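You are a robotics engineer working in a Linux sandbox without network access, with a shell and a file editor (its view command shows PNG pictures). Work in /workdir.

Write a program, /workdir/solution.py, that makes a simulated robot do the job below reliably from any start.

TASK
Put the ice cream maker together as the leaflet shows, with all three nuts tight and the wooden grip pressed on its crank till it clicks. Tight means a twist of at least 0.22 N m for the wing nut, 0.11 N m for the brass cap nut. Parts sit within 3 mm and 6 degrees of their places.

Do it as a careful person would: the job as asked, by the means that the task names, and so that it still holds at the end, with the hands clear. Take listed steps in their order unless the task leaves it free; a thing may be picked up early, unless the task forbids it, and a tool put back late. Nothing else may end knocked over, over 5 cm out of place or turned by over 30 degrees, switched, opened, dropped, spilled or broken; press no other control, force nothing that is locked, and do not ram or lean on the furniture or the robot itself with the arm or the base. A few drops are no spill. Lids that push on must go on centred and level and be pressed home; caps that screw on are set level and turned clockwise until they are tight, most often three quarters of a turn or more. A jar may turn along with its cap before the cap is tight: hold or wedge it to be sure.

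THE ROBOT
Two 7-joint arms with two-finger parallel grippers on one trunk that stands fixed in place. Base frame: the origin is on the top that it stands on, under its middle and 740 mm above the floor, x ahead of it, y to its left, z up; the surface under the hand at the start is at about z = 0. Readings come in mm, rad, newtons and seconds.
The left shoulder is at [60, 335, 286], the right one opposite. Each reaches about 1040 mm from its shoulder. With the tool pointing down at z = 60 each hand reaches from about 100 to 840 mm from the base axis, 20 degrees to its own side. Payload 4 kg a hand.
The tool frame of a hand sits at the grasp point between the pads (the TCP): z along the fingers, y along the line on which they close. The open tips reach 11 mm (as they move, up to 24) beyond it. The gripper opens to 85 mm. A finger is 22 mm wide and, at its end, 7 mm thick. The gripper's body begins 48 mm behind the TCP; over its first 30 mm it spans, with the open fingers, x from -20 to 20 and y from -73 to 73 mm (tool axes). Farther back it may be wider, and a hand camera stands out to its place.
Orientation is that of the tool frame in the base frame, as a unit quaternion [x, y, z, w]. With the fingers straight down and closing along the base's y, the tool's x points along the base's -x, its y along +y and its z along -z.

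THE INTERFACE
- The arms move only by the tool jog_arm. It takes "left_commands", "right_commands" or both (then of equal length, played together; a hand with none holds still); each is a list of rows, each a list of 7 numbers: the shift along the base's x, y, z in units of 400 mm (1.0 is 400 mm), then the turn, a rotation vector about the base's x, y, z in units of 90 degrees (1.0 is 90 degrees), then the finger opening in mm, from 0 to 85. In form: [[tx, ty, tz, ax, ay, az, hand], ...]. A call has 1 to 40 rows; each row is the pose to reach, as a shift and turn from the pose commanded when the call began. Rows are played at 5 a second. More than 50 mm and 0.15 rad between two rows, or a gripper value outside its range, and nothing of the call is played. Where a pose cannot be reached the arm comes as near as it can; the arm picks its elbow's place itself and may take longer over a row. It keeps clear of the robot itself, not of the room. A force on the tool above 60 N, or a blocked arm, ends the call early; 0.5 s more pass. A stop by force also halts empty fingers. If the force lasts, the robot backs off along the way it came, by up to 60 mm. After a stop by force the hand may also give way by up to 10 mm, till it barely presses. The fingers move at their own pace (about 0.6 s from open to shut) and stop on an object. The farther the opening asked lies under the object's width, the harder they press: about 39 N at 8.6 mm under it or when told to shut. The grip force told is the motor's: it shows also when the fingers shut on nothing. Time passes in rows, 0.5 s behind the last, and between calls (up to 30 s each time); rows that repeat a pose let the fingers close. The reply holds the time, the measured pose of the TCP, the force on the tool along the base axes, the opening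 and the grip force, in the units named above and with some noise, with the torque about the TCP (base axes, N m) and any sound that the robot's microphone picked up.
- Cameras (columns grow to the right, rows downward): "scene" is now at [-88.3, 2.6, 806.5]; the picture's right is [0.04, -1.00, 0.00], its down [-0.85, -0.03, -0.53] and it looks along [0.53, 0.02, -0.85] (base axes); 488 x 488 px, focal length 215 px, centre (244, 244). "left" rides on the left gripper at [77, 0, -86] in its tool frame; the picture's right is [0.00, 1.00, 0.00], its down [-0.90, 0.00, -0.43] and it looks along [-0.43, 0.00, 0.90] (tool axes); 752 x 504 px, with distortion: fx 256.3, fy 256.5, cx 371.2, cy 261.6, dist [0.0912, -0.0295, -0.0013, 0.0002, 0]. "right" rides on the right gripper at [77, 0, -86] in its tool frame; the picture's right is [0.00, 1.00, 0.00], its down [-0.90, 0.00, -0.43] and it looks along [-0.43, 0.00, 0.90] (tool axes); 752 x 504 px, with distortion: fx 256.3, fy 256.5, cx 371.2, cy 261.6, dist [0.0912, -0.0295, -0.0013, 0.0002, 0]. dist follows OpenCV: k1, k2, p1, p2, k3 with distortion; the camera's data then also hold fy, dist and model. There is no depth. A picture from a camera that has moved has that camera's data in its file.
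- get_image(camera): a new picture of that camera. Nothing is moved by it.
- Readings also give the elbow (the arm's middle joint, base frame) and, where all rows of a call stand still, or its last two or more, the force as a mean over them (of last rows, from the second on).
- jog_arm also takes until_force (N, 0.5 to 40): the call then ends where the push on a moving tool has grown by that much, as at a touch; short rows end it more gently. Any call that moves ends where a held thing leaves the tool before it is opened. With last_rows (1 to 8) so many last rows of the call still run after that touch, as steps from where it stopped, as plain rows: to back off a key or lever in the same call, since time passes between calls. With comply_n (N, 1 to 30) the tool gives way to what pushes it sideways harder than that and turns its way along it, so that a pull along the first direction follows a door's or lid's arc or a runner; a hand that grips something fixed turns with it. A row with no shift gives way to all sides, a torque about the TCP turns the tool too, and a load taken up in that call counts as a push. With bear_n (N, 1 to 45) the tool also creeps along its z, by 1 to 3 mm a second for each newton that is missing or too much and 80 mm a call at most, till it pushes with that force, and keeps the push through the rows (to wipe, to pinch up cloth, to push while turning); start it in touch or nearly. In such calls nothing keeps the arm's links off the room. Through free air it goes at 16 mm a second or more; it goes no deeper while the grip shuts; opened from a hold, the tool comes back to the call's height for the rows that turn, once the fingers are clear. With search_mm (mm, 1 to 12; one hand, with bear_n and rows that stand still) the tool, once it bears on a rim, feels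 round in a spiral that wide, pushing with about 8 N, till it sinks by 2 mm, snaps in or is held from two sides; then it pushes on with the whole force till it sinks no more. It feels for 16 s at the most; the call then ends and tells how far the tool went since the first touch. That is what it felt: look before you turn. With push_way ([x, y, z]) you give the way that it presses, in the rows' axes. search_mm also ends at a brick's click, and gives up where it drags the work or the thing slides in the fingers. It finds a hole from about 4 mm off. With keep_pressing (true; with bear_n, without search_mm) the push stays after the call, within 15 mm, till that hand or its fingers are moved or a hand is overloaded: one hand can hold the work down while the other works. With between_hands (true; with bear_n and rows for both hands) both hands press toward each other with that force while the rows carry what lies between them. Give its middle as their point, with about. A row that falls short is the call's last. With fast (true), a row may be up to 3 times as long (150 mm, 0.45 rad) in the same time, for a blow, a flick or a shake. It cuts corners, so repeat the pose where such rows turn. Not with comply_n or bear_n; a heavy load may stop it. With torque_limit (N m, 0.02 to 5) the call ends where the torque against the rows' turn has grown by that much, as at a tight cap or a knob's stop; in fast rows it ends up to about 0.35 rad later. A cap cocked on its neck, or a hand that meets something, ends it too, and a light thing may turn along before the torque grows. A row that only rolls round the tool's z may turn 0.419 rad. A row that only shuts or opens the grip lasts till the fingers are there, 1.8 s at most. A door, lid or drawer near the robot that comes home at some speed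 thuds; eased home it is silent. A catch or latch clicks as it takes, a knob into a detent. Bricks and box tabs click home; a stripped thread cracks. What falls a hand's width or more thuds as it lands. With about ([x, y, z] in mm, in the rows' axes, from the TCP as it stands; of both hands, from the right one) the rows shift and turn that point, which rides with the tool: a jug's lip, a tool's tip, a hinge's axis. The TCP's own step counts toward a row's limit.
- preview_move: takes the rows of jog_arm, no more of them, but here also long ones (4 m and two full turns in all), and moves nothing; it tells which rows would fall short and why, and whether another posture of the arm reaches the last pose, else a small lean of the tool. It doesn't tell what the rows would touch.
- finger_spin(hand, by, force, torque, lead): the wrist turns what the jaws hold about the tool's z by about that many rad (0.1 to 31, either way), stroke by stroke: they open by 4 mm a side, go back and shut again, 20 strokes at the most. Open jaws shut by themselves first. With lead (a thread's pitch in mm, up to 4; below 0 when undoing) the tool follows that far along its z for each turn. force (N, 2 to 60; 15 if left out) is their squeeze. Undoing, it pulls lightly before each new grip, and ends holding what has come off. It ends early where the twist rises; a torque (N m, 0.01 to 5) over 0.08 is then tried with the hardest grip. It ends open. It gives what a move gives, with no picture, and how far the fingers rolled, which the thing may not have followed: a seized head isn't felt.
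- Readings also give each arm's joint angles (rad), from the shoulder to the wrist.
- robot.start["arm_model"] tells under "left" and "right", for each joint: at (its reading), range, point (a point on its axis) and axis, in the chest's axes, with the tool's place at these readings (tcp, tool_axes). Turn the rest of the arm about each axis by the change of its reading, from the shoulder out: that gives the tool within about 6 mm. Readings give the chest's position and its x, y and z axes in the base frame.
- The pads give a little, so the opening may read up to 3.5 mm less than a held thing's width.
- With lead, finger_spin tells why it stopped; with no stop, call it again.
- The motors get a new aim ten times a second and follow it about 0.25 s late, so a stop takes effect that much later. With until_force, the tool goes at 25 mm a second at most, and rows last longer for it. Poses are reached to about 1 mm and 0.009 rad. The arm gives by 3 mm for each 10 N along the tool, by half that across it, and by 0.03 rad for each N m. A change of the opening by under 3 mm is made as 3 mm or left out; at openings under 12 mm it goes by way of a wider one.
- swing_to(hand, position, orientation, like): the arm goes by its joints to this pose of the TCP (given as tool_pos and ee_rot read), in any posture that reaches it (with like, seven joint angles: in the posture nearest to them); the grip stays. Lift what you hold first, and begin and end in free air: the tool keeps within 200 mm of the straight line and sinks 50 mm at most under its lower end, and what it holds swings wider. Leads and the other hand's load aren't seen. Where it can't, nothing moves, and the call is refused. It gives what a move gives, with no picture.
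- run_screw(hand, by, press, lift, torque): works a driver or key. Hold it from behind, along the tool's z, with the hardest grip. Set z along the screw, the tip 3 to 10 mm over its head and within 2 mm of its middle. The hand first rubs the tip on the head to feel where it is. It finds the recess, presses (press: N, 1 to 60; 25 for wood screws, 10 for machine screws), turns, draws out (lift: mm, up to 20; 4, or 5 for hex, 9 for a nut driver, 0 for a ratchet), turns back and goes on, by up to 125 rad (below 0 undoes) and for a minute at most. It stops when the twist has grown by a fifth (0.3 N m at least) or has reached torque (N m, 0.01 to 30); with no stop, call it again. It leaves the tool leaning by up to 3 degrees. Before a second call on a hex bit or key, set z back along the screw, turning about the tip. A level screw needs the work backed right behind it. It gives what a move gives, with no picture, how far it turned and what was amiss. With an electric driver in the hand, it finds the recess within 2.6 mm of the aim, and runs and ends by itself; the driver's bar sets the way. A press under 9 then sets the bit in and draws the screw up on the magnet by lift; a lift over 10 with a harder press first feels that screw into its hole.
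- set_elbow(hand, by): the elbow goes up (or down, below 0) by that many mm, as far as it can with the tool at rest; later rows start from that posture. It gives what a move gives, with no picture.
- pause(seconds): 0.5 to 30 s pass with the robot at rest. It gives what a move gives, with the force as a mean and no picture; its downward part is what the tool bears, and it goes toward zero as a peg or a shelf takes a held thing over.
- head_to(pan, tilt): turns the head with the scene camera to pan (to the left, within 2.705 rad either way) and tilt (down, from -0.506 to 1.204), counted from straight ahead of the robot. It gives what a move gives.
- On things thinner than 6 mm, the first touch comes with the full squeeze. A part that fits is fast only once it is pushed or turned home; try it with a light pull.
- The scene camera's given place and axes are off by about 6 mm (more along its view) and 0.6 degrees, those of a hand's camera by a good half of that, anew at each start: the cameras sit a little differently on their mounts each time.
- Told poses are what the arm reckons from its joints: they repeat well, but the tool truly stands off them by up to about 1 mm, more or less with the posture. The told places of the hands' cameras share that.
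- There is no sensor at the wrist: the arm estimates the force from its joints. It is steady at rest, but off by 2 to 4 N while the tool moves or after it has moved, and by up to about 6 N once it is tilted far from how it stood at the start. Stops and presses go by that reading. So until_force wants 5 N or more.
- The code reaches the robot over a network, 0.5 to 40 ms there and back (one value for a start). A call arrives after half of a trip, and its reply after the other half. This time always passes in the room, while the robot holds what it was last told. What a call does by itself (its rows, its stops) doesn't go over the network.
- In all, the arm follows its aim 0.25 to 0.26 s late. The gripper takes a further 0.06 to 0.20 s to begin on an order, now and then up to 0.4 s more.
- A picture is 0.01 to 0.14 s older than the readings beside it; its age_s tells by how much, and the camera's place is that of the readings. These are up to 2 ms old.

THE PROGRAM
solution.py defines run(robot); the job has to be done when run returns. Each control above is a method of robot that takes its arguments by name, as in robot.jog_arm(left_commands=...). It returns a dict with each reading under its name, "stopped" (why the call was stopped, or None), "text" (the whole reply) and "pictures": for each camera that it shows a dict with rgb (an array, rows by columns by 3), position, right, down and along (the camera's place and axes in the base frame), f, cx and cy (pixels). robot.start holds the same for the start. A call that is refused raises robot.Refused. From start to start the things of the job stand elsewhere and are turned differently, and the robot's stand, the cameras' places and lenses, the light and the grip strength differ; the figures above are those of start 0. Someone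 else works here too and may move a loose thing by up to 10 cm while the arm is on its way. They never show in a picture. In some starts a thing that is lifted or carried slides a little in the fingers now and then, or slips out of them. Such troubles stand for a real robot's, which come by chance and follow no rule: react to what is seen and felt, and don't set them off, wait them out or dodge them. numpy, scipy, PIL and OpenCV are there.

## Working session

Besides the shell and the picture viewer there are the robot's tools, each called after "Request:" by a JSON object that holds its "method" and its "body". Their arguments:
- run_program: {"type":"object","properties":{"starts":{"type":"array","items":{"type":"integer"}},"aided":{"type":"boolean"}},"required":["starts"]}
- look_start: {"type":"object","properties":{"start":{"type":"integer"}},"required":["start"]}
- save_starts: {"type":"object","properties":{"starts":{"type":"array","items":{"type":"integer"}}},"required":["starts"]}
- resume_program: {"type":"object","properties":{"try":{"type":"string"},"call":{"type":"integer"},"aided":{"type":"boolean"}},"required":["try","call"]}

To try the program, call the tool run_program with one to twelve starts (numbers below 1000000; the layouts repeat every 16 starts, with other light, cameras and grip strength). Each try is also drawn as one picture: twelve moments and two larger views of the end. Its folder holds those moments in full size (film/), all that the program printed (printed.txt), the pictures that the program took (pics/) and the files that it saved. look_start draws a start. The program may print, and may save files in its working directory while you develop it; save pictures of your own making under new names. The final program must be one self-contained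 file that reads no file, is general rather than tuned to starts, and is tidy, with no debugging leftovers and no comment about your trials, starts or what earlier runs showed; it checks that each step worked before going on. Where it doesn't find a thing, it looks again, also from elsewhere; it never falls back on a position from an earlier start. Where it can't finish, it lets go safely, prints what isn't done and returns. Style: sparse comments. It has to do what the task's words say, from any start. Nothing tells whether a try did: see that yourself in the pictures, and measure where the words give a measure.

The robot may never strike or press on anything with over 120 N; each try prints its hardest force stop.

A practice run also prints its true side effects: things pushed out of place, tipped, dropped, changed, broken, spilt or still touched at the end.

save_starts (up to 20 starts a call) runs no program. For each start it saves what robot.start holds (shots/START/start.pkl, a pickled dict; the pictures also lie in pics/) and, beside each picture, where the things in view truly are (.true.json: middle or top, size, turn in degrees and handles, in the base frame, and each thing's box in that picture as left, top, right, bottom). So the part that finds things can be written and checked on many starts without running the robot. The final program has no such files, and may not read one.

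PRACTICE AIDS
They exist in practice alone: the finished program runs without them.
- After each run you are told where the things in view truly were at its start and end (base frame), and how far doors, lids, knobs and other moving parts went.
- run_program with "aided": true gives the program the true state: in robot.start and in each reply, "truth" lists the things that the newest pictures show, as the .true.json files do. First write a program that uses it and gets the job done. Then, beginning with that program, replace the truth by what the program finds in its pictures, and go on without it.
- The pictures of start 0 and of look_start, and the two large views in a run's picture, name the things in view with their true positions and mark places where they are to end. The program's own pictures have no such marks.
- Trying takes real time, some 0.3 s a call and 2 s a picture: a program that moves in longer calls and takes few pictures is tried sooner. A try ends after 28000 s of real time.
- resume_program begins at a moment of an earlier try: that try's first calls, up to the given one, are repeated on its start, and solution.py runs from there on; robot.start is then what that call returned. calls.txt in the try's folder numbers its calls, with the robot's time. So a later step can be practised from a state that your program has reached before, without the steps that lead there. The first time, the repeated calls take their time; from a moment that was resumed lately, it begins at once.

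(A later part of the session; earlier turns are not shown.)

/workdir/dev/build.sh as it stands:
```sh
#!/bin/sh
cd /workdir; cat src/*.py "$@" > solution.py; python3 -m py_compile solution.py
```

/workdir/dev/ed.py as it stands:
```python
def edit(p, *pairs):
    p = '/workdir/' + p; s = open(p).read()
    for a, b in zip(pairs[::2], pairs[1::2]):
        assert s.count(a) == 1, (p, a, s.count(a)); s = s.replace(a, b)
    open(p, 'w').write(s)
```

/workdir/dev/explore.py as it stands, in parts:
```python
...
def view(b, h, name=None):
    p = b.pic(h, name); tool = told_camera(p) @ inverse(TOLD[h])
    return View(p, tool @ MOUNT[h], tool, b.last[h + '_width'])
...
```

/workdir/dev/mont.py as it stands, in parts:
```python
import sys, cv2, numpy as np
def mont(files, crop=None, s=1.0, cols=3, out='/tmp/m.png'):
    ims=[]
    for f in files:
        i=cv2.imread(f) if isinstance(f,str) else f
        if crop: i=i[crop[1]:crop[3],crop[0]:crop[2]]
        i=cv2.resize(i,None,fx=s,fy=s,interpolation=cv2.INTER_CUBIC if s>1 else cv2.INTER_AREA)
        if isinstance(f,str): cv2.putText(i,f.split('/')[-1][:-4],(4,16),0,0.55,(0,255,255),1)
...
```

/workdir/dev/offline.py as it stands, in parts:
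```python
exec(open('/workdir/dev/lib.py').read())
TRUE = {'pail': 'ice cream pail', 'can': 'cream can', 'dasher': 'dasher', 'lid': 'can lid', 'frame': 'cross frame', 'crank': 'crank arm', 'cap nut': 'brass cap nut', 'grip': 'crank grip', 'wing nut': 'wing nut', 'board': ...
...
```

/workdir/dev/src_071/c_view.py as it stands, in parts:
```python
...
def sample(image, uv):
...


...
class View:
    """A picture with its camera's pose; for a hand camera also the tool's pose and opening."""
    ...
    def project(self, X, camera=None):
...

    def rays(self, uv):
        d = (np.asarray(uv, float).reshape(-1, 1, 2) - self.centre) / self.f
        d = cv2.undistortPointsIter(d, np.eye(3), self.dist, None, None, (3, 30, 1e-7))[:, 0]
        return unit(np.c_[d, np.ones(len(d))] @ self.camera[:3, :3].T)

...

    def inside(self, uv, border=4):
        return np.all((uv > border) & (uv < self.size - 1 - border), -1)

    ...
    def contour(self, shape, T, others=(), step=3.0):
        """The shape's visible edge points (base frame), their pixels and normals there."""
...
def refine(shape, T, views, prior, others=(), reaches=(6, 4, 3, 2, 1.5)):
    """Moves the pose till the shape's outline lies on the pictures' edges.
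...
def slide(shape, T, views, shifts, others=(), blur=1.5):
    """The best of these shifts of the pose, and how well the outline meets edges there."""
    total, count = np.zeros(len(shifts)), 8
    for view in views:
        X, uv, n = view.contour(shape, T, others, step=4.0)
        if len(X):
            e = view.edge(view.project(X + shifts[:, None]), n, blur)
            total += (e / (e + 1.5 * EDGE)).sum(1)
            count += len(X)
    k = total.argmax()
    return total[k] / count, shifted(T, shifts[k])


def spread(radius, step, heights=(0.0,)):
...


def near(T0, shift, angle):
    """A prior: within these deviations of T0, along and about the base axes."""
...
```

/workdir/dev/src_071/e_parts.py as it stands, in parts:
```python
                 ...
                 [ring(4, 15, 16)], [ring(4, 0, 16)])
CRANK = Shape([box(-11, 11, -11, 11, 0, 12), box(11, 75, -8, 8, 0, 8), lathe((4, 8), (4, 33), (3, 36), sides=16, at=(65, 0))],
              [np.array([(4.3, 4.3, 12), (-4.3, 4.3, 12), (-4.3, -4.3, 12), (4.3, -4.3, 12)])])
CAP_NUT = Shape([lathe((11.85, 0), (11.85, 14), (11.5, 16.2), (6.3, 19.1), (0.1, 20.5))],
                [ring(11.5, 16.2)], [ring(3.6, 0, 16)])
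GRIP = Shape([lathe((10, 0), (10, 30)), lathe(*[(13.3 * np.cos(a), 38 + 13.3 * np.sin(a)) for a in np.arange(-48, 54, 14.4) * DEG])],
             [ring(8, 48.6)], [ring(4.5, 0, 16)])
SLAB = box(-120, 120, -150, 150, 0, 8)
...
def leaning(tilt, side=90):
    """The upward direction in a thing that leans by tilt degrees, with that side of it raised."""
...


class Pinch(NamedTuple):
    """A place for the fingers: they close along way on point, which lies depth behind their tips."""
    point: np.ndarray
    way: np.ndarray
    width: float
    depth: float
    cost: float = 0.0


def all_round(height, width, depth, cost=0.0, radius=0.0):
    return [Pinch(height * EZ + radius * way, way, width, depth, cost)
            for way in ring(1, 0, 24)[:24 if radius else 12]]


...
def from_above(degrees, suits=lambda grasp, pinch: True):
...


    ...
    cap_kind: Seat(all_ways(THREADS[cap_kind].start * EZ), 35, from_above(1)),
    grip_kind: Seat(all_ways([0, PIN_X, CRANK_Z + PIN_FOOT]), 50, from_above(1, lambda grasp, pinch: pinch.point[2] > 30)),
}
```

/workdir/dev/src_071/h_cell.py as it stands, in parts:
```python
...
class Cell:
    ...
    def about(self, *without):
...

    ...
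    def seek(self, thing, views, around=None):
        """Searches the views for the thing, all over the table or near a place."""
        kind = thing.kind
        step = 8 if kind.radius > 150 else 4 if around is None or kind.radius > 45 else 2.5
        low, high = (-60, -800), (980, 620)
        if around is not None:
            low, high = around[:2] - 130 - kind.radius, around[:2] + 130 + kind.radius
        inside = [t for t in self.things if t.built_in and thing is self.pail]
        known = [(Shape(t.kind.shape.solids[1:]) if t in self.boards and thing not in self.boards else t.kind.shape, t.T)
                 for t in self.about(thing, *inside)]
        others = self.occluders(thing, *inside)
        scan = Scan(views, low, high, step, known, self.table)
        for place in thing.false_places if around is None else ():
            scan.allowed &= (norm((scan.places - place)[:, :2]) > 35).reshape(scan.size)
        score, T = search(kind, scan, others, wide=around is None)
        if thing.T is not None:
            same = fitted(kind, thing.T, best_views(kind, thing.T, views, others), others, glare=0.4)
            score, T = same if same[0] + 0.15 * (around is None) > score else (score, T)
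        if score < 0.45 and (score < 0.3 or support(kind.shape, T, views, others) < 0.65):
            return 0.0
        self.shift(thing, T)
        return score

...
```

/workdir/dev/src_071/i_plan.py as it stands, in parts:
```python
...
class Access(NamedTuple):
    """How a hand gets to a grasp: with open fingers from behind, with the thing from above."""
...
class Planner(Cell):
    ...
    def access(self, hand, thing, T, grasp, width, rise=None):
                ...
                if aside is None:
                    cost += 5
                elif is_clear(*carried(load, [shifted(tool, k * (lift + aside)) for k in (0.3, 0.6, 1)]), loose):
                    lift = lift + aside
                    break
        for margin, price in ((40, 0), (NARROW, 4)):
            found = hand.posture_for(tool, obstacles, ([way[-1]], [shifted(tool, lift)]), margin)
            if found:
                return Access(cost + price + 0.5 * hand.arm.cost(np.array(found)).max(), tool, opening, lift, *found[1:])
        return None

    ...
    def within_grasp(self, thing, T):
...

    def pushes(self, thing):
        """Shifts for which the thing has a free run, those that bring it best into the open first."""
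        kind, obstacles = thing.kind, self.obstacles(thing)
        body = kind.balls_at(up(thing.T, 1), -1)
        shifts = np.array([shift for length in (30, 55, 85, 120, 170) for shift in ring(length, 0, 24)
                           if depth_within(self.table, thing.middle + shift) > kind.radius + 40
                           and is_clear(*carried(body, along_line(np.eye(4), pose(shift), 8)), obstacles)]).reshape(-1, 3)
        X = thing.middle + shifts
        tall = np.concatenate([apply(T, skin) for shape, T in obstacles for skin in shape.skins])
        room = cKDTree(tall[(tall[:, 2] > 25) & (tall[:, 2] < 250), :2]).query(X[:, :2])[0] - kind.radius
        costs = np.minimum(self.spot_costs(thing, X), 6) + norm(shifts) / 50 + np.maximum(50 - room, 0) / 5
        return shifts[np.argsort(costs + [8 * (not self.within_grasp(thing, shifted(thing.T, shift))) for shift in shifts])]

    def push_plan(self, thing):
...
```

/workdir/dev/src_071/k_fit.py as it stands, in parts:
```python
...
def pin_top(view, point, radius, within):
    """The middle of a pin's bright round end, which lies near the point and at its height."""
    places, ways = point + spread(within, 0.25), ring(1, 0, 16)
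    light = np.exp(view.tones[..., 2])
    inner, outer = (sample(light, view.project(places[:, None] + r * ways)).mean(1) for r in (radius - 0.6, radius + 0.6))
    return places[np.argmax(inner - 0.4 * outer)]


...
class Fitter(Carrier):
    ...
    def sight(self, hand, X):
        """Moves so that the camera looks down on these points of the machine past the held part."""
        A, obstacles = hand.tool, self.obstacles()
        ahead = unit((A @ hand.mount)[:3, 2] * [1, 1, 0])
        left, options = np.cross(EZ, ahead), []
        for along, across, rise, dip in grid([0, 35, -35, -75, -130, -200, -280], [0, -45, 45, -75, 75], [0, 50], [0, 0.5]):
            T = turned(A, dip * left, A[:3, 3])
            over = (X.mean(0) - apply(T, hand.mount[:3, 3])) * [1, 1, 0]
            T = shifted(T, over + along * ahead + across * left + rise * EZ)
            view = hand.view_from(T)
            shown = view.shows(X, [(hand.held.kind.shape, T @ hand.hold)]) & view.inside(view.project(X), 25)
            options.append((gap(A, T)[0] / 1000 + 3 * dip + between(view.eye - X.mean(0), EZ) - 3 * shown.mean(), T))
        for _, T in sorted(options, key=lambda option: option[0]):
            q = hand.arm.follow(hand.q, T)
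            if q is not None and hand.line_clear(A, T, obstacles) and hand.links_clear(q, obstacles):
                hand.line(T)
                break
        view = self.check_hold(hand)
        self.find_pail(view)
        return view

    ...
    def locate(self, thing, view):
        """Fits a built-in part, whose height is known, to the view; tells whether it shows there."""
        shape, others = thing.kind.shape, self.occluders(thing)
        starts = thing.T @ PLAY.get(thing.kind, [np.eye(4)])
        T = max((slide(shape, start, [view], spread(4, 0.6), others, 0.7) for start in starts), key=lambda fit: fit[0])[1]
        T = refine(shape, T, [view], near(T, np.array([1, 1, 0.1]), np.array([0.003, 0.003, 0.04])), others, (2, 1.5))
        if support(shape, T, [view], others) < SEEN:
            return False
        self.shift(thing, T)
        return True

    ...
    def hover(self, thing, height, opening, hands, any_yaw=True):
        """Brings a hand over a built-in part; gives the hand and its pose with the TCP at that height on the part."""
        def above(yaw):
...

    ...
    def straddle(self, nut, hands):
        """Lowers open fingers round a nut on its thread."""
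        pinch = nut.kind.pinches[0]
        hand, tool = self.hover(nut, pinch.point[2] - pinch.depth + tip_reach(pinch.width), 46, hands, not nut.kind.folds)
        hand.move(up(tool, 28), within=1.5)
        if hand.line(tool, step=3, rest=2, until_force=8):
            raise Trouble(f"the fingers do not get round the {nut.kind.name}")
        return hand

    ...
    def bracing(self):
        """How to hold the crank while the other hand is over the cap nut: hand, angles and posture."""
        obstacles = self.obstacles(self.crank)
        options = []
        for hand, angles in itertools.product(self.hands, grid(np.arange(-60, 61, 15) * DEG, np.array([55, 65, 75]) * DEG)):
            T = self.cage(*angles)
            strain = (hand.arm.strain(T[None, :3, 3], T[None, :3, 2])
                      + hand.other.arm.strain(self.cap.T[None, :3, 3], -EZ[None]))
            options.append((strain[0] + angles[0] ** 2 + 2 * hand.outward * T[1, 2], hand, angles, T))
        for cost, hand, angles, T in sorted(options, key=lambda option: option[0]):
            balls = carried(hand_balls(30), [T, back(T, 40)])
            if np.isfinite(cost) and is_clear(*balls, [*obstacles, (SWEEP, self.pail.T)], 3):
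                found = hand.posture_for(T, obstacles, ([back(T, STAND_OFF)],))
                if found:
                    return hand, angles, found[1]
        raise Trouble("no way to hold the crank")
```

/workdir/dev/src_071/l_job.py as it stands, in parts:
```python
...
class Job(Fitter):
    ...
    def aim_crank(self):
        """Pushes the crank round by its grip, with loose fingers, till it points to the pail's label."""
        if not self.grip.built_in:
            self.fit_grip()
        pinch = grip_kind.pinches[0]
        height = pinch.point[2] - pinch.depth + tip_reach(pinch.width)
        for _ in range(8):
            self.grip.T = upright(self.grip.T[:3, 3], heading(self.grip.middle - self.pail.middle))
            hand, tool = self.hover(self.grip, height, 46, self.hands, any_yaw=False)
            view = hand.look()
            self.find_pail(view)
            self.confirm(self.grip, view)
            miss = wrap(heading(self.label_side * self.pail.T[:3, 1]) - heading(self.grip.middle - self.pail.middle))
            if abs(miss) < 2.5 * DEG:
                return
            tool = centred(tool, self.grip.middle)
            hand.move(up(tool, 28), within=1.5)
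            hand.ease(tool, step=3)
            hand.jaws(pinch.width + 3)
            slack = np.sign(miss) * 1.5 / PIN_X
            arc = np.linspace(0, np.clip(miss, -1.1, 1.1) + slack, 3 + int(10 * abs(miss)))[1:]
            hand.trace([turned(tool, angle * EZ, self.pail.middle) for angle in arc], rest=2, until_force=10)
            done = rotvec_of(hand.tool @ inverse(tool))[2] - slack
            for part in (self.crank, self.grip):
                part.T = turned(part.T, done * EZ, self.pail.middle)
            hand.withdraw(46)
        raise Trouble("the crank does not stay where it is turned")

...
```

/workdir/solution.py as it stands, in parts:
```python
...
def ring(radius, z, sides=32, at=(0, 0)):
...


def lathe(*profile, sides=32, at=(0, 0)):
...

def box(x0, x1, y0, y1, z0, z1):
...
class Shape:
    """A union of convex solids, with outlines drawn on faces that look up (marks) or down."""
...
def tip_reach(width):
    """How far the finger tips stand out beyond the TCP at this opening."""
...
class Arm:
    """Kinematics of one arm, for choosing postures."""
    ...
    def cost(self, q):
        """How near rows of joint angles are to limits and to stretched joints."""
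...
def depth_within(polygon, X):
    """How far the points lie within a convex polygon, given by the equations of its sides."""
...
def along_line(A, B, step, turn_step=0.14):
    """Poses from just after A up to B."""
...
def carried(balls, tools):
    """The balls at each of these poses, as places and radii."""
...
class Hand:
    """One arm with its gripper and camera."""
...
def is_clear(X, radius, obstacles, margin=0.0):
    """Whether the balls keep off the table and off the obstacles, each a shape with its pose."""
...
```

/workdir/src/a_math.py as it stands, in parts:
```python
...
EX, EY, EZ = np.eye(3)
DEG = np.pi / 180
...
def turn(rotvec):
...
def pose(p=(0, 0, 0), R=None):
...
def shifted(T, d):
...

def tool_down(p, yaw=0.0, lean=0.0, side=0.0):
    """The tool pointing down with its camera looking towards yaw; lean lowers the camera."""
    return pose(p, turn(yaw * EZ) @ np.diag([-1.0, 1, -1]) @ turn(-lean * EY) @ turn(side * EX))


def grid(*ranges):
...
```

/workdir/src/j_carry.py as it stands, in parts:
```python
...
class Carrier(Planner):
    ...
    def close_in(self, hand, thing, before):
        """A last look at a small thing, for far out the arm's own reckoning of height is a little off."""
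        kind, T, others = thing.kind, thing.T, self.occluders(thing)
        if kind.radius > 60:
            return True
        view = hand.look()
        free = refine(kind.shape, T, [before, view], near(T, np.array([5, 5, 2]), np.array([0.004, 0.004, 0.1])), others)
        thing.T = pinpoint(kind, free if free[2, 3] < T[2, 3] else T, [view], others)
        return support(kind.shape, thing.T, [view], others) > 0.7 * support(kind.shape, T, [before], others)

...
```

```bash
cd /workdir && cat > /tmp/e4.py <<'E'
exec(open('dev/ed.py').read())
s = open('src/c_view.py').read()
a = s.index("    def rays(self, uv):"); b = s.index("    def inside(self")
gone = s[a:b]; open('src/c_view.py', 'w').write(s[:a] + s[b:])
open('dev/lib.py', 'a').write("\nclass _V:\n" + gone + "View.rays, View.on_plane = _V.rays, _V.on_plane\n")
edit('src/c_view.py', "        X, uv, n = view.contour(shape, T, others, step=4.0)", "        X, _, n = view.contour(shape, T, others, step=4.0)")
edit('src/a_math.py', "def tool_down(p, yaw=0.0, lean=0.0, side=0.0):", "def tool_down(p, yaw=0.0, lean=0.0):", " @ turn(-lean * EY) @ turn(side * EX))", " @ turn(-lean * EY))")
edit('src/e_parts.py', "box(11, 75, -8, 8, 0, 8), lathe((4, 8), (4, 33)", "box(11, 75, -8, 8, 0, 8),\n               lathe((4, 8), (4, 33)",
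     "GRIP = Shape([lathe((10, 0), (10, 30)), lathe(", "GRIP = Shape([lathe((10, 0), (10, 30)),\n              lathe(",
     "PIN_FOOT]), 50, from_above(1,", "PIN_FOOT]), 50,\n                    from_above(1,")
edit('src/h_cell.py', '''        known = [(Shape(t.kind.shape.solids[1:]) if t in self.boards and thing not in self.boards else t.kind.shape, t.T)
                 for t in self.about(thing, *inside)]
''', '''        beneath = [] if thing in self.boards else self.boards
        known = [(Shape(t.kind.shape.solids[1:]) if t in beneath else t.kind.shape, t.T)
                 for t in self.about(thing, *inside)]
''')
edit('src/i_plan.py', '''                return Access(cost + price + 0.5 * hand.arm.cost(np.array(found)).max(), tool, opening, lift, *found[1:])
''', '''                strain = hand.arm.cost(np.array(found)).max()
                return Access(cost + price + 0.5 * strain, tool, opening, lift, *found[1:])
''', '''        shifts = np.array([shift for length in (30, 55, 85, 120, 170) for shift in ring(length, 0, 24)
                           if depth_within(self.table, thing.middle + shift) > kind.radius + 40
                           and is_clear(*carried(body, along_line(np.eye(4), pose(shift), 8)), obstacles)]).reshape(-1, 3)
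''', '''        shifts = np.reshape([shift for length in (30, 55, 85, 120, 170) for shift in ring(length, 0, 24)
                             if depth_within(self.table, thing.middle + shift) > kind.radius + 40
                             and is_clear(*carried(body, along_line(np.eye(4), pose(shift), 8)), obstacles)], (-1, 3))
''', '''        return shifts[np.argsort(costs + [8 * (not self.within_grasp(thing, shifted(thing.T, shift))) for shift in shifts])]
''', '''        costs += [8 * (not self.within_grasp(thing, shifted(thing.T, shift))) for shift in shifts]
        return shifts[np.argsort(costs)]
''')
edit('src/j_carry.py', '''        free = refine(kind.shape, T, [before, view], near(T, np.array([5, 5, 2]), np.array([0.004, 0.004, 0.1])), others)
''', '''        prior = near(T, np.array([5, 5, 2]), np.array([0.004, 0.004, 0.1]))
        free = refine(kind.shape, T, [before, view], prior, others)
''')
edit('src/k_fit.py', '''    inner, outer = (sample(light, view.project(places[:, None] + r * ways)).mean(1) for r in (radius - 0.6, radius + 0.6))
''', '''    inner, outer = (sample(light, view.project(places[:, None] + r * ways)).mean(1)
                    for r in (radius - 0.6, radius + 0.6))
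''', '''        for along, across, rise, dip in grid([0, 35, -35, -75, -130, -200, -280], [0, -45, 45, -75, 75], [0, 50], [0, 0.5]):
''', '''        choices = grid([0, 35, -35, -75, -130, -200, -280], [0, -45, 45, -75, 75], [0, 50], [0, 0.5])
        for along, across, rise, dip in choices:
''', '''        T = max((slide(shape, start, [view], spread(4, 0.6), others, 0.7) for start in starts), key=lambda fit: fit[0])[1]
''', '''        fits = [slide(shape, start, [view], spread(4, 0.6), others, 0.7) for start in starts]
        T = max(fits, key=lambda fit: fit[0])[1]
''', '''        hand, tool = self.hover(nut, pinch.point[2] - pinch.depth + tip_reach(pinch.width), 46, hands, not nut.kind.folds)
''', '''        hand, tool = self.hover(nut, nut.kind.pinches[0].height, 46, hands, any_yaw=not nut.kind.folds)
''', '''        pinch = nut.kind.pinches[0]
''', '', '''        for hand, angles in itertools.product(self.hands, grid(np.arange(-60, 61, 15) * DEG, np.array([55, 65, 75]) * DEG)):
''', '''        for hand, angles in itertools.product(self.hands, grid(np.arange(-60, 61, 15), [55, 65, 75]) * DEG):
''')
edit('src/e_parts.py', '''    depth: float
    cost: float = 0.0
''', '''    depth: float
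    cost: float = 0.0

    @property
    def height(self):
        """Where the TCP stands on the upright thing when the hand comes from above."""
        return self.point[2] - self.depth + tip_reach(self.width)
''')
edit('src/l_job.py', '''        height = pinch.point[2] - pinch.depth + tip_reach(pinch.width)
''', '', "self.hover(self.grip, height, 46,", "self.hover(self.grip, pinch.height, 46,")
E
python3 /tmp/e4.py; sh dev/build.sh; awk 'length>120{print FILENAME": "FNR}' solution.py; diff -r dev/src_071 src | grep -c '^[<>]'; grep -n "tool_down(" dev/*.py | grep "side" | head -3
sh dev/both.sh dev/tplan.py > /tmp/plan_new2.txt; diff /tmp/plan_new.txt /tmp/plan_new2.txt | cut -c1-200; sh dev/both.sh dev/tsurvey.py | cut -c1-200 | tail -20
```

```text
100
dev/x16.py:6:        T = back(tool_down(pin, radial + aside + np.pi * (lean > 0), lean), 16)
16 32s pail 0.86 leaf 0.88 can 0.93 lid 0.94 fram 0.94 boar 0.94 boar 0.92 cran 0.83 dash 0.75 cap  0.80 grip 0.86 wing 0.76 wing 0.73
17 32s pail 0.86 leaf 0.85 can 0.90 lid 0.92 fram 0.94 boar 0.92 boar 0.93 cran 0.81 dash 0.76 cap  0.68 grip 0.84 wing 0.78 wing 0.76
18 32s pail 0.88 leaf 0.85 can 0.89 lid 0.89 fram 0.93 boar 0.90 boar 0.90 cran 0.72 dash 0.71 cap  0.62 grip 0.60 !!2/161 wing 0.75 wing 0.76
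19 33s pail 0.90 leaf 0.83 can 0.91 lid 0.94 fram 0.94 boar 0.94 boar 0.94 cran 0.82 dash 0.77 cap  0.76 grip 0.90 wing 0.77 wing 0.69
20 33s pail 0.83 leaf 0.86 can 0.91 lid 0.93 fram 0.93 boar 0.96 boar 0.90 cran 0.78 dash 0.75 cap  0.73 grip 0.87 wing 0.83 wing 0.78
21 34s pail 0.87 leaf 0.89 can 0.94 lid 0.90 fram 0.93 boar 0.91 boar 0.94 cran 0.72 dash 0.74 cap  0.70 grip 0.72 wing 0.82 wing 0.76
22 34s pail 0.88 leaf 0.87 can 0.91 lid 0.91 fram 0.93 !!6/0 boar 0.88 boar 0.91 cran 0.73 dash 0.75 cap  0.80 grip 0.81 wing 0.78 wing 0.77
23 45s pail 0.87 leaf 0.87 can 0.91 lid 0.92 fram 0.95 boar 0.92 boar 0.93 cran 0.77 dash 0.71 cap  0.67 grip 0.88 wing 0.81 wing 0.80
24 34s pail 0.90 leaf 0.92 can 0.90 lid 0.92 fram 0.94 boar 0.96 boar 0.93 cran 0.73 dash 0.75 cap  0.71 grip 0.87 wing 0.78 wing 0.75
25 33s pail 0.89 leaf 0.88 can 0.93 lid 0.91 fram 0.93 boar 0.94 boar 0.88 cran 0.74 dash 0.73 cap  0.67 grip 0.69 wing 0.78 wing 0.75
26 32s pail 0.90 leaf 0.80 can 0.86 lid 0.93 fram 0.94 boar 0.95 boar 0.94 cran 0.81 dash 0.69 cap  0.74 grip 0.86 wing 0.80 wing 0.77
27 33s pail 0.90 leaf 0.81 can 0.85 lid 0.95 fram 0.93 boar 0.95 boar 0.91 cran 0.79 dash 0.74 cap  0.75 grip 0.90 wing 0.76 wing 0.69
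28 33s pail 0.85 leaf 0.90 can 0.93 lid 0.93 fram 0.94 boar 0.91 boar 0.91 cran 0.81 dash 0.80 cap  0.72 grip 0.84 wing 0.82 wing 0.82
29 33s pail 0.84 leaf 0.90 can 0.91 lid 0.89 fram 0.94 boar 0.92 boar 0.92 cran 0.75 dash 0.73 cap  0.78 grip 0.83 wing 0.77 wing 0.68
30 33s pail 0.89 leaf 0.86 can 0.94 lid 0.89 fram 0.94 boar 0.89 boar 0.91 cran 0.75 dash 0.83 cap  0.73 grip 0.82 wing 0.82 wing 0.79
31 33s pail 0.84 leaf 0.89 can 0.85 lid 0.91 fram 0.92 boar 0.96 boar 0.92 cran 0.80 dash 0.69 cap  0.73 grip 0.88 wing 0.84 wing 0.77
```

```bash
cd /workdir && sh dev/build.sh && cp solution.py dev/final_074.py && tail -5 solution.py && grep -c "log(" solution.py; grep -n "log(" solution.py
```

```text
        print("Not done: " + ", ".join(name for name, _ in steps) if steps else "The ice cream maker is put together.")


def run(robot):
    Job(robot).assemble()
1
369:        c = np.log(cv2.GaussianBlur(self.rgb.astype(np.float32), (0, 0), 0.8) + 4)
```

Request:
{"method": "run_program", "body": {"starts": [2002,2003,2006,2008,2011,2012]}}

```text
start 2002: the program ran to its end; ended at 2439 s after 950 calls; force stops 0; side effects: none; picture: runs/074_start2002/film.png
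truly, at the start (base frame, mm): ice cream pail middle [382.0, -28.0, 104.0], turned 135.0 degrees; cream can middle [200.0, 101.0, 78.0], turned 19.0 degrees; dasher middle [128.0, 388.0, 32.0], turned 62.0 degrees; can lid middle [564.0, -183.0, 21.0], turned 11.0 degrees; cross frame middle [722.0, -192.0, 29.0], turned -135.0 degrees; crank arm middle [640.0, -93.0, 26.0], turned 135.0 degrees; wing nut middle [552.0, 216.0, 8.0], turned 42.0 degrees; wing nut middle [709.0, 59.0, 8.0], turned 160.0 degrees; brass cap nut middle [540.0, 153.0, 10.0], turned 81.0 degrees; crank grip middle [575.0, 9.0, 12.0], turned -3.0 degrees; ice cream parts board middle [294.0, 251.0, 9.0], turned 135.0 degrees; ice cream maker leaflet middle [448.0, -393.0, 133.0], turned 138.0 degrees
truly, at the end (base frame, mm): ice cream pail middle [382.0, -28.0, 104.0], turned 135.0 degrees; cream can middle [380.0, -28.0, 89.0], turned -81.0 degrees; can lid middle [382.0, -28.0, 166.0], turned 142.0 degrees; cross frame middle [382.0, -28.0, 192.0], turned -45.0 degrees; crank arm middle [406.0, -4.0, 221.0], turned 45.0 degrees; wing nut middle [459.0, -106.0, 205.0], turned 42.0 degrees; wing nut middle [304.0, 50.0, 205.0], turned -107.0 degrees; brass cap nut middle [383.0, -27.0, 226.0], turned -16.0 degrees; crank grip middle [430.0, 21.0, 236.0], turned 63.0 degrees; ice cream maker leaflet middle [448.0, -393.0, 133.0], turned 138.0 degrees
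truly, parts that move: toaster browning dial turns from 0 (shut) to 250 (open) degrees: 100 at the start, 100 to 100 on the way, 100 at the end
Trouble in tightening wing nut 2: the wing nut slipped out of the fingers
Trouble in pressing the grip on: the right arm did not get there (stopped (right hand): the held thing left the tool; the commanded pose is now the measured one)
Trouble in freeing the right hand: the grip slipped out of the fingers
The ice cream maker is put together.

start 2003: the program ran to its end; ended at 2428 s after 975 calls; force stops 0; side effects: none; picture: runs/074_start2003/film.png
truly, at the start (base frame, mm): ice cream pail middle [276.0, -134.0, 104.0], turned 135.0 degrees; cream can middle [142.0, 73.0, 81.0], turned -91.0 degrees; dasher middle [280.0, 122.0, 40.0], turned -99.0 degrees; can lid middle [472.0, -272.0, 21.0], turned 162.0 degrees; cross frame middle [630.0, -328.0, 23.0], turned 63.0 degrees; crank arm middle [534.0, -199.0, 26.0], turned 135.0 degrees; wing nut middle [635.0, -95.0, 9.0], turned -50.0 degrees; wing nut middle [542.0, -58.0, 9.0], turned -152.0 degrees; brass cap nut middle [466.0, 6.0, 10.0], turned 160.0 degrees; crank grip middle [456.0, -106.0, 12.0], turned -162.0 degrees; ice cream maker leaflet middle [345.0, -507.0, 133.0], turned 137.0 degrees; ice cream parts board middle [555.0, -237.0, 9.0], turned 135.0 degrees; ice cream parts board middle [173.0, 145.0, 9.0], turned 135.0 degrees
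truly, at the end (base frame, mm): ice cream pail middle [274.0, -134.0, 104.0], turned 130.0 degrees; cream can middle [273.0, -134.0, 89.0], turned -102.0 degrees; dasher middle [274.0, -134.0, 123.0], turned -54.0 degrees; can lid middle [274.0, -133.0, 166.0], turned -81.0 degrees; cross frame middle [274.0, -134.0, 192.0], turned -50.0 degrees; crank arm middle [300.0, -113.0, 221.0], turned 38.0 degrees; wing nut middle [345.0, -217.0, 205.0], turned 16.0 degrees; wing nut middle [203.0, -50.0, 205.0], turned -90.0 degrees; brass cap nut middle [275.0, -133.0, 226.0], turned 71.0 degrees; crank grip middle [327.0, -92.0, 237.0], turned 82.0 degrees; ice cream maker leaflet middle [345.0, -507.0, 133.0], turned 137.0 degrees
truly, parts that move: toaster browning dial turns from 0 (shut) to 250 (open) degrees: 100 at the start, 100 to 100 on the way, 100 at the end; toaster cancel button slides from 0 (shut) to 2 (open) mm: -0 at the start, -0 to -0 on the way, -0 at the end; toaster lever slides from 0 (shut) to 76 (open) mm: -0 at the start, -0 to -0 on the way, -0 at the end
Trouble in pressing the lid on: the right hand did not get there (stopped in row 6 (right hand): the held thing left the tool; the commanded pose is now the measured one)
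Trouble in freeing the right hand: the lid slipped out of the fingers
Trouble in tightening wing nut 1: the wing nut slipped out of the fingers
Trouble in putting the crank on: the crank slipped out of the fingers
Trouble in tightening the cap nut: the left arm did not get there (stopped (left hand): the held thing left the tool; the commanded pose is now the measured one)
Trouble in freeing the left hand: the cap nut slipped out of the fingers
The ice cream maker is put together.

start 2006: the program ran to its end; ended at 2077 s after 861 calls; force stops 0; side effects: none; picture: runs/074_start2006/film.png
truly, at the start (base frame, mm): ice cream pail middle [382.0, -28.0, 104.0], turned 135.0 degrees; cream can middle [233.0, 154.0, 81.0], turned -92.0 degrees; dasher middle [424.0, 121.0, 32.0], turned 120.0 degrees; can lid middle [569.0, -152.0, 21.0], turned 135.0 degrees; cross frame middle [722.0, -192.0, 29.0], turned -135.0 degrees; crank arm middle [640.0, -93.0, 26.0], turned 135.0 degrees; wing nut middle [814.0, -173.0, 8.0], turned 46.0 degrees; wing nut middle [679.0, 74.0, 8.0], turned -155.0 degrees; brass cap nut middle [748.0, -317.0, 10.0], turned 19.0 degrees; crank grip middle [616.0, 96.0, 12.0], turned 27.0 degrees; ice cream maker leaflet middle [453.0, -393.0, 133.0], turned 134.0 degrees; ice cream parts board middle [292.0, 257.0, 9.0], turned 133.0 degrees
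truly, at the end (base frame, mm): ice cream pail middle [382.0, -28.0, 104.0], turned 133.0 degrees; cream can middle [382.0, -29.0, 89.0], turned -32.0 degrees; can lid middle [383.0, -28.0, 166.0], turned -52.0 degrees; cross frame middle [383.0, -28.0, 192.0], turned -47.0 degrees; crank arm middle [409.0, -6.0, 221.0], turned 40.0 degrees; wing nut middle [457.0, -109.0, 205.0], turned 48.0 degrees; wing nut middle [308.0, 53.0, 205.0], turned 139.0 degrees; brass cap nut middle [384.0, -27.0, 226.0], turned 61.0 degrees; crank grip middle [435.0, 16.0, 236.0], turned 3.0 degrees; ice cream maker leaflet middle [453.0, -393.0, 133.0], turned 134.0 degrees
truly, parts that move: toaster browning dial turns from 0 (shut) to 250 (open) degrees: 100 at the start, 100 to 100 on the way, 100 at the end; toaster cancel button slides from 0 (shut) to 2 (open) mm: -0 at the start, -0 to -0 on the way, -0 at the end
The ice cream maker is put together.

start 2008: the program ran to its end; ended at 2184 s after 848 calls; force stops 0; side effects: none; picture: runs/074_start2008/film.png
truly, at the start (base frame, mm): ice cream pail middle [382.0, -28.0, 104.0], turned 135.0 degrees; cream can middle [187.0, 102.0, 79.0], turned 83.0 degrees; dasher middle [481.0, 123.0, 31.0], turned 82.0 degrees; can lid middle [539.0, -182.0, 21.0], turned -113.0 degrees; cross frame middle [761.0, -163.0, 29.0], turned -120.0 degrees; crank arm middle [640.0, -93.0, 26.0], turned 135.0 degrees; wing nut middle [425.0, 129.0, 8.0], turned 155.0 degrees; wing nut middle [636.0, 117.0, 8.0], turned -45.0 degrees; brass cap nut middle [531.0, 148.0, 10.0], turned 3.0 degrees; crank grip middle [568.0, -17.0, 12.0], turned 150.0 degrees; ice cream maker leaflet middle [438.0,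 -416.0, 133.0], turned 144.0 degrees; ice cream parts board middle [275.0, 245.0, 9.0], turned 133.0 degrees; ice cream parts board middle [661.0, -131.0, 9.0], turned 135.0 degrees
truly, at the end (base frame, mm): ice cream pail middle [382.0, -28.0, 104.0], turned 132.0 degrees; cream can middle [380.0, -29.0, 89.0], turned -39.0 degrees; can lid middle [381.0, -28.0, 166.0], turned 80.0 degrees; cross frame middle [382.0, -28.0, 192.0], turned -48.0 degrees; crank arm middle [408.0, -6.0, 221.0], turned 40.0 degrees; wing nut middle [455.0, -110.0, 205.0], turned 21.0 degrees; wing nut middle [308.0, 54.0, 205.0], turned 93.0 degrees; brass cap nut middle [383.0, -27.0, 226.0], turned 31.0 degrees; crank grip middle [434.0, 16.0, 236.0], turned 105.0 degrees; ice cream maker leaflet middle [438.0, -416.0, 133.0], turned 144.0 degrees
truly, parts that move: toaster cancel button slides from 0 (shut) to 2 (open) mm: -0 at the start, -0 to -0 on the way, -0 at the end; toaster browning dial turns from 0 (shut) to 250 (open) degrees: 100 at the start, 100 to 100 on the way, 100 at the end; toaster lever slides from 0 (shut) to 76 (open) mm: -0 at the start, -0 to -0 on the way, -0 at the end
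The ice cream maker is put together.

start 2011: the program ran to its end; ended at 2144 s after 893 calls; force stops 0; side effects: none; picture: runs/074_start2011/film.png
truly, at the start (base frame, mm): ice cream pail middle [315.0, -159.0, 104.0], turned 135.0 degrees; cream can middle [393.0, 62.0, 77.0], turned 68.0 degrees; dasher middle [210.0, 176.0, 40.0], turned -64.0 degrees; can lid middle [458.0, -335.0, 21.0], turned -60.0 degrees; cross frame middle [654.0, -376.0, 23.0], turned -121.0 degrees; crank arm middle [560.0, -258.0, 26.0], turned -20.0 degrees; wing nut middle [484.0, 28.0, 8.0], turned -150.0 degrees; wing nut middle [527.0, -147.0, 9.0], turned -95.0 degrees; brass cap nut middle [686.0, -137.0, 10.0], turned -29.0 degrees; crank grip middle [523.0, -55.0, 12.0], turned 47.0 degrees; ice cream maker leaflet middle [340.0, -540.0, 133.0], turned 133.0 degrees; ice cream parts board middle [209.0, 110.0, 9.0], turned 135.0 degrees; ice cream parts board middle [590.0, -272.0, 9.0], turned 135.0 degrees
truly, at the end (base frame, mm): ice cream pail middle [306.0, -168.0, 104.0], turned 126.0 degrees; cream can middle [306.0, -167.0, 89.0], turned 136.0 degrees; dasher middle [306.0, -168.0, 123.0], turned -50.0 degrees; can lid middle [305.0, -167.0, 166.0], turned 55.0 degrees; cross frame middle [306.0, -167.0, 192.0], turned -54.0 degrees; crank arm middle [360.0, -141.0, 183.0], turned 48.0 degrees; wing nut middle [371.0, -256.0, 205.0], turned -167.0 degrees; wing nut middle [241.0, -79.0, 205.0], turned 83.0 degrees; brass cap nut middle [306.0, -168.0, 232.0], turned -6.0 degrees; crank grip middle [523.0, -55.0, 12.0], turned 47.0 degrees; ice cream maker leaflet middle [340.0, -540.0, 133.0], turned 133.0 degrees
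truly, parts that move: toaster browning dial turns from 0 (shut) to 250 (open) degrees: 100 at the start, 100 to 100 on the way, 100 at the end; toaster cancel button slides from 0 (shut) to 2 (open) mm: -0 at the start, -0 to -0 on the way, -0 at the end; toaster lever slides from 0 (shut) to 76 (open) mm: -0 at the start, -0 to -0 on the way, -0 at the end
Trouble in tightening the cap nut: the crank's pin is not between the fingers
Trouble in tightening the cap nut: the crank's pin is not between the fingers
Trouble in tightening the cap nut: the crank's pin is not between the fingers
Trouble in tightening the cap nut: the crank's pin is not between the fingers
Trouble in tightening the cap nut: the crank's pin is not between the fingers
Trouble in tightening the cap nut: the crank's pin is not between the fingers
Trouble in tightening the cap nut: the crank's pin is not between the fingers
Trouble in tightening the cap nut: the crank's pin is not between the fingers
Trouble in tightening the cap nut: the crank's pin is not between the fingers
Trouble in tightening the cap nut: the crank's pin is not between the fingers
Not done: tightening the cap nut, pressing the grip on, turning the crank to the label

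start 2012: the program ran to its end; ended at 984 s after 322 calls; force stops 0; side effects: ic dasher on the floor; picture: runs/074_start2012/film.png
truly, at the start (base frame, mm): ice cream pail middle [364.0, -68.0, 104.0], turned -138.0 degrees; cream can middle [169.0, 82.0, 81.0], turned 141.0 degrees; dasher middle [381.0, 71.0, 32.0], turned -105.0 degrees; can lid middle [461.0, -243.0, 21.0], turned 138.0 degrees; cross frame middle [651.0, -262.0, 29.0], turned -135.0 degrees; crank arm middle [569.0, -163.0, 26.0], turned 135.0 degrees; wing nut middle [467.0, 109.0, 8.0], turned 171.0 degrees; wing nut middle [548.0, -287.0, 16.0], turned 4.0 degrees; brass cap nut middle [608.0, -82.0, 18.0], turned -180.0 degrees; crank grip middle [676.0, -382.0, 12.0], turned 117.0 degrees; ice cream maker leaflet middle [388.0, -464.0, 133.0], turned 133.0 degrees; ice cream parts board middle [590.0, -202.0, 9.0], turned 135.0 degrees; ice cream parts board middle [217.0, 185.0, 9.0], turned 138.0 degrees
truly, at the end (base frame, mm): ice cream pail middle [362.0, -60.0, 104.0], turned -132.0 degrees; cream can middle [362.0, -59.0, 89.0], turned 64.0 degrees; dasher middle [708.0, 541.0, -708.0], turned 116.0 degrees; can lid middle [461.0, -243.0, 21.0], turned 138.0 degrees; cross frame middle [651.0, -262.0, 29.0], turned -135.0 degrees; crank arm middle [569.0, -163.0, 26.0], turned 135.0 degrees; wing nut middle [467.0, 109.0, 8.0], turned 171.0 degrees; wing nut middle [548.0, -287.0, 16.0], turned 4.0 degrees; brass cap nut middle [608.0, -82.0, 18.0], turned -180.0 degrees; crank grip middle [676.0, -382.0, 12.0], turned 117.0 degrees; ice cream maker leaflet middle [388.0, -464.0, 133.0], turned 133.0 degrees
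Trouble in putting the dasher in: the left hand did not get there (stopped in row 5 (left hand): the held thing left the tool; the commanded pose is now the measured one)
Trouble in freeing the left hand: the dasher slipped out of the fingers
Trouble in putting the dasher in: the dasher is not to be found
Trouble in putting the dasher in: the dasher is not to be found
Trouble in putting the dasher in: the dasher is not to be found
Not done: putting the dasher in, pressing the lid on, putting the frame on, tightening wing nut 1, tightening wing nut 2, putting the crank on, tightening the cap nut, pressing the grip on, turning the crank to the label
```

View /workdir/runs/074_start2011/film.png

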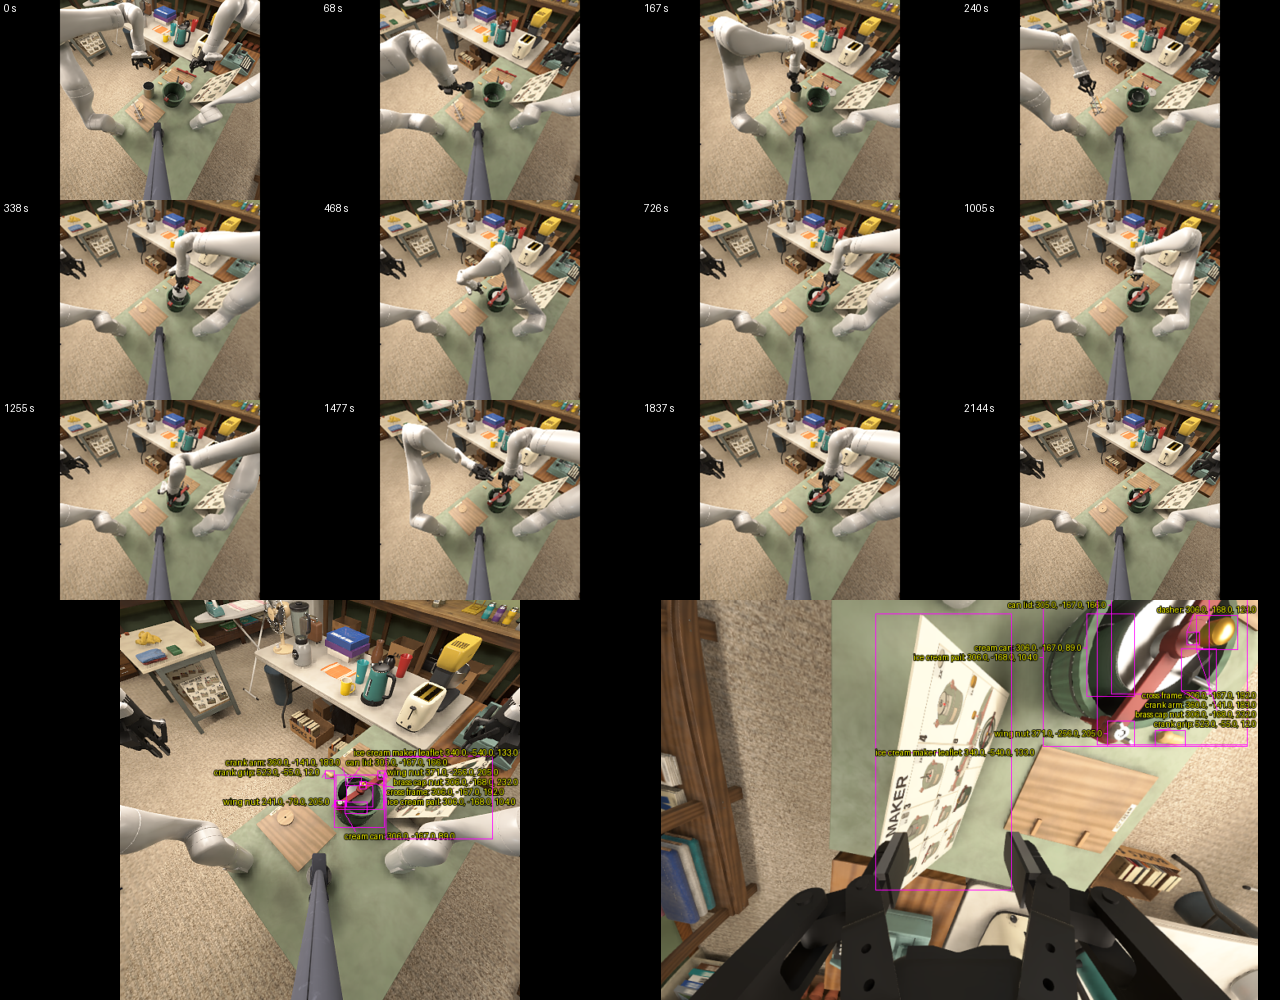

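```bash
cd /workdir && sed -n 1,6p runs/074_start2011/calls.txt | cut -c1-250; sed -n 540,660p runs/074_start2011/calls.txt | cut -c1-130 | awk 'NR%6==0'; ls runs/074_start2011/pics | grep png | sed -n 95,135p | tr '\n' ' '
```

```text
1 1.1 s jog_arm
2 2.1 s jog_arm
3 7.6 s swing_to
4 14.0 s swing_to
5 14.7 s jog_arm
6 14.7 s get_image
545 1310.4 s jog_arm
551 1316.7 s jog_arm
557 1325.2 s jog_arm
563 1334.4 s jog_arm
569 1343.9 s jog_arm
575 1352.7 s swing_to
581 1364.2 s jog_arm
587 1374.6 s get_image
593 1382.2 s jog_arm
599 1403.8 s jog_arm
605 1424.5 s jog_arm
611 1431.3 s jog_arm
617 1441.5 s jog_arm
623 1445.7 s jog_arm
629 1463.3 s get_image
635 1473.3 s jog_arm
641 1499.2 s jog_arm
647 1514.0 s jog_arm
653 1531.0 s swing_to
659 1537.9 s jog_arm
697_right.png 701_right.png 708_left.png 722_right.png 725_right.png 729_right.png 736_left.png 749_right.png 753_right.png 757_right.png 764_left.png 777_right.png 780_right.png 784_right.png 792_left.png 807_right.png 810_right.png 814_right.png 821_left.png 836_right.png 839_right.png 843_right.png 851_left.png 865_left.png 868_left.png 874_right.png 881_left.png 895_left.png 898_left.png 903_right.png 910_left.png 926_left.png 929_left.png 934_right.png 941_left.png 
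```

```bash
cd /workdir && cat > dev/pics.py <<'E'
import sys, glob, json
import numpy as np
lo, hi = int(sys.argv[2]), int(sys.argv[3])
for f in sorted(glob.glob(f'/workdir/runs/{sys.argv[1]}/pics/*.json'), key=lambda f: int(f.split('/')[-1].split('_')[0])):
    n = int(f.split('/')[-1].split('_')[0])
    if lo <= n <= hi and 'true' not in f:
        p = json.load(open(f)); print(f.split('/')[-1][:-5], np.round(p['position']), np.round(p['along'], 2), {k: v for k, v in p.items() if 'time' in k})
E
python3 dev/pics.py 074_start2011 540 680; grep get_image runs/074_start2011/calls.txt | awk '$1>490 && $1<640' | tr '\n' ';' | sed 's/ s get_image//g'
```

```text
580_right [286. -20. 372.] [-0.27 -0.34 -0.9 ] {}
586_right [ 574. -267.  226.] [-0.23  0.13 -0.96] {}
591_right [ 515. -333.  208.] [ 0.29  0.5  -0.81] {}
595_right [ 600. -274.  187.] [-0.4   0.15 -0.9 ] {}
598_right [ 600. -274.  147.] [-0.4   0.14 -0.9 ] {}
603_right [ 600. -273.  172.] [-0.4   0.14 -0.9 ] {}
610_right [ 288. -185.  415.] [-0.29 -0.28 -0.91] {}
624_right [ 371. -116.  385.] [-0.3  -0.27 -0.92] {}
629_right [ 698. -136.  171.] [-0.27 -0.   -0.96] {}
632_right [ 684. -206.  154.] [ 0.    0.58 -0.82] {}
637_right [ 629. -191.  181.] [ 0.31  0.3  -0.9 ] {}
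640_right [ 629. -190.  140.] [ 0.31  0.29 -0.9 ] {}
646_right [ 556. -261.  165.] [ 0.32  0.29 -0.9 ] {}
653_right [ 316. -165.  372.] [ 0.43 -0.02 -0.9 ] {}
659_right [ 304. -168.  374.] [ 0.17  0.38 -0.91] {}
669_right [ 276. -235.  401.] [ 0.16  0.37 -0.91] {}
673_right [ 293. -243.  402.] [ 0.06  0.42 -0.9 ] {}
680_left [452.  23. 200.] [-0.48 -0.86  0.18] {}
531 1284.5;537 1294.4;542 1302.5;546 1310.4;549 1312.2;554 1319.1;560 1327.4;574 1348.6;579 1357.0;582 1364.2;587 1374.6;590 1376.6;596 1385.1;602 1405.7;608 1426.6;618 1441.5;622 1444.7;629 1463.3;
```

```bash
cd /workdir && sed -n 545,578p runs/074_start2011/calls.txt | tr '\n' ';'; P=runs/074_start2011/pics; python3 dev/mont.py - 0.85 2 $P/595_right.png $P/603_right.png $P/610_right.png $P/624_right.png
```

```text
545 1310.4 s jog_arm;546 1310.4 s get_image;547 1311.5 s jog_arm;548 1312.2 s jog_arm;549 1312.2 s get_image;550 1315.1 s jog_arm;551 1316.7 s jog_arm;552 1318.4 s jog_arm;553 1319.1 s jog_arm;554 1319.1 s get_image;555 1321.4 s jog_arm;556 1324.1 s swing_to;557 1325.2 s jog_arm;558 1326.7 s jog_arm;559 1327.4 s jog_arm;560 1327.4 s get_image;561 1330.0 s jog_arm;562 1333.5 s jog_arm;563 1334.4 s jog_arm;564 1335.3 s jog_arm;565 1336.2 s jog_arm;566 1338.8 s jog_arm;567 1339.7 s jog_arm;568 1340.6 s jog_arm;569 1343.9 s jog_arm;570 1344.8 s jog_arm;571 1346.2 s jog_arm;572 1347.9 s jog_arm;573 1348.6 s jog_arm;574 1348.6 s get_image;575 1352.7 s swing_to;576 1354.8 s jog_arm;577 1356.3 s jog_arm;578 1357.0 s jog_arm;
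```

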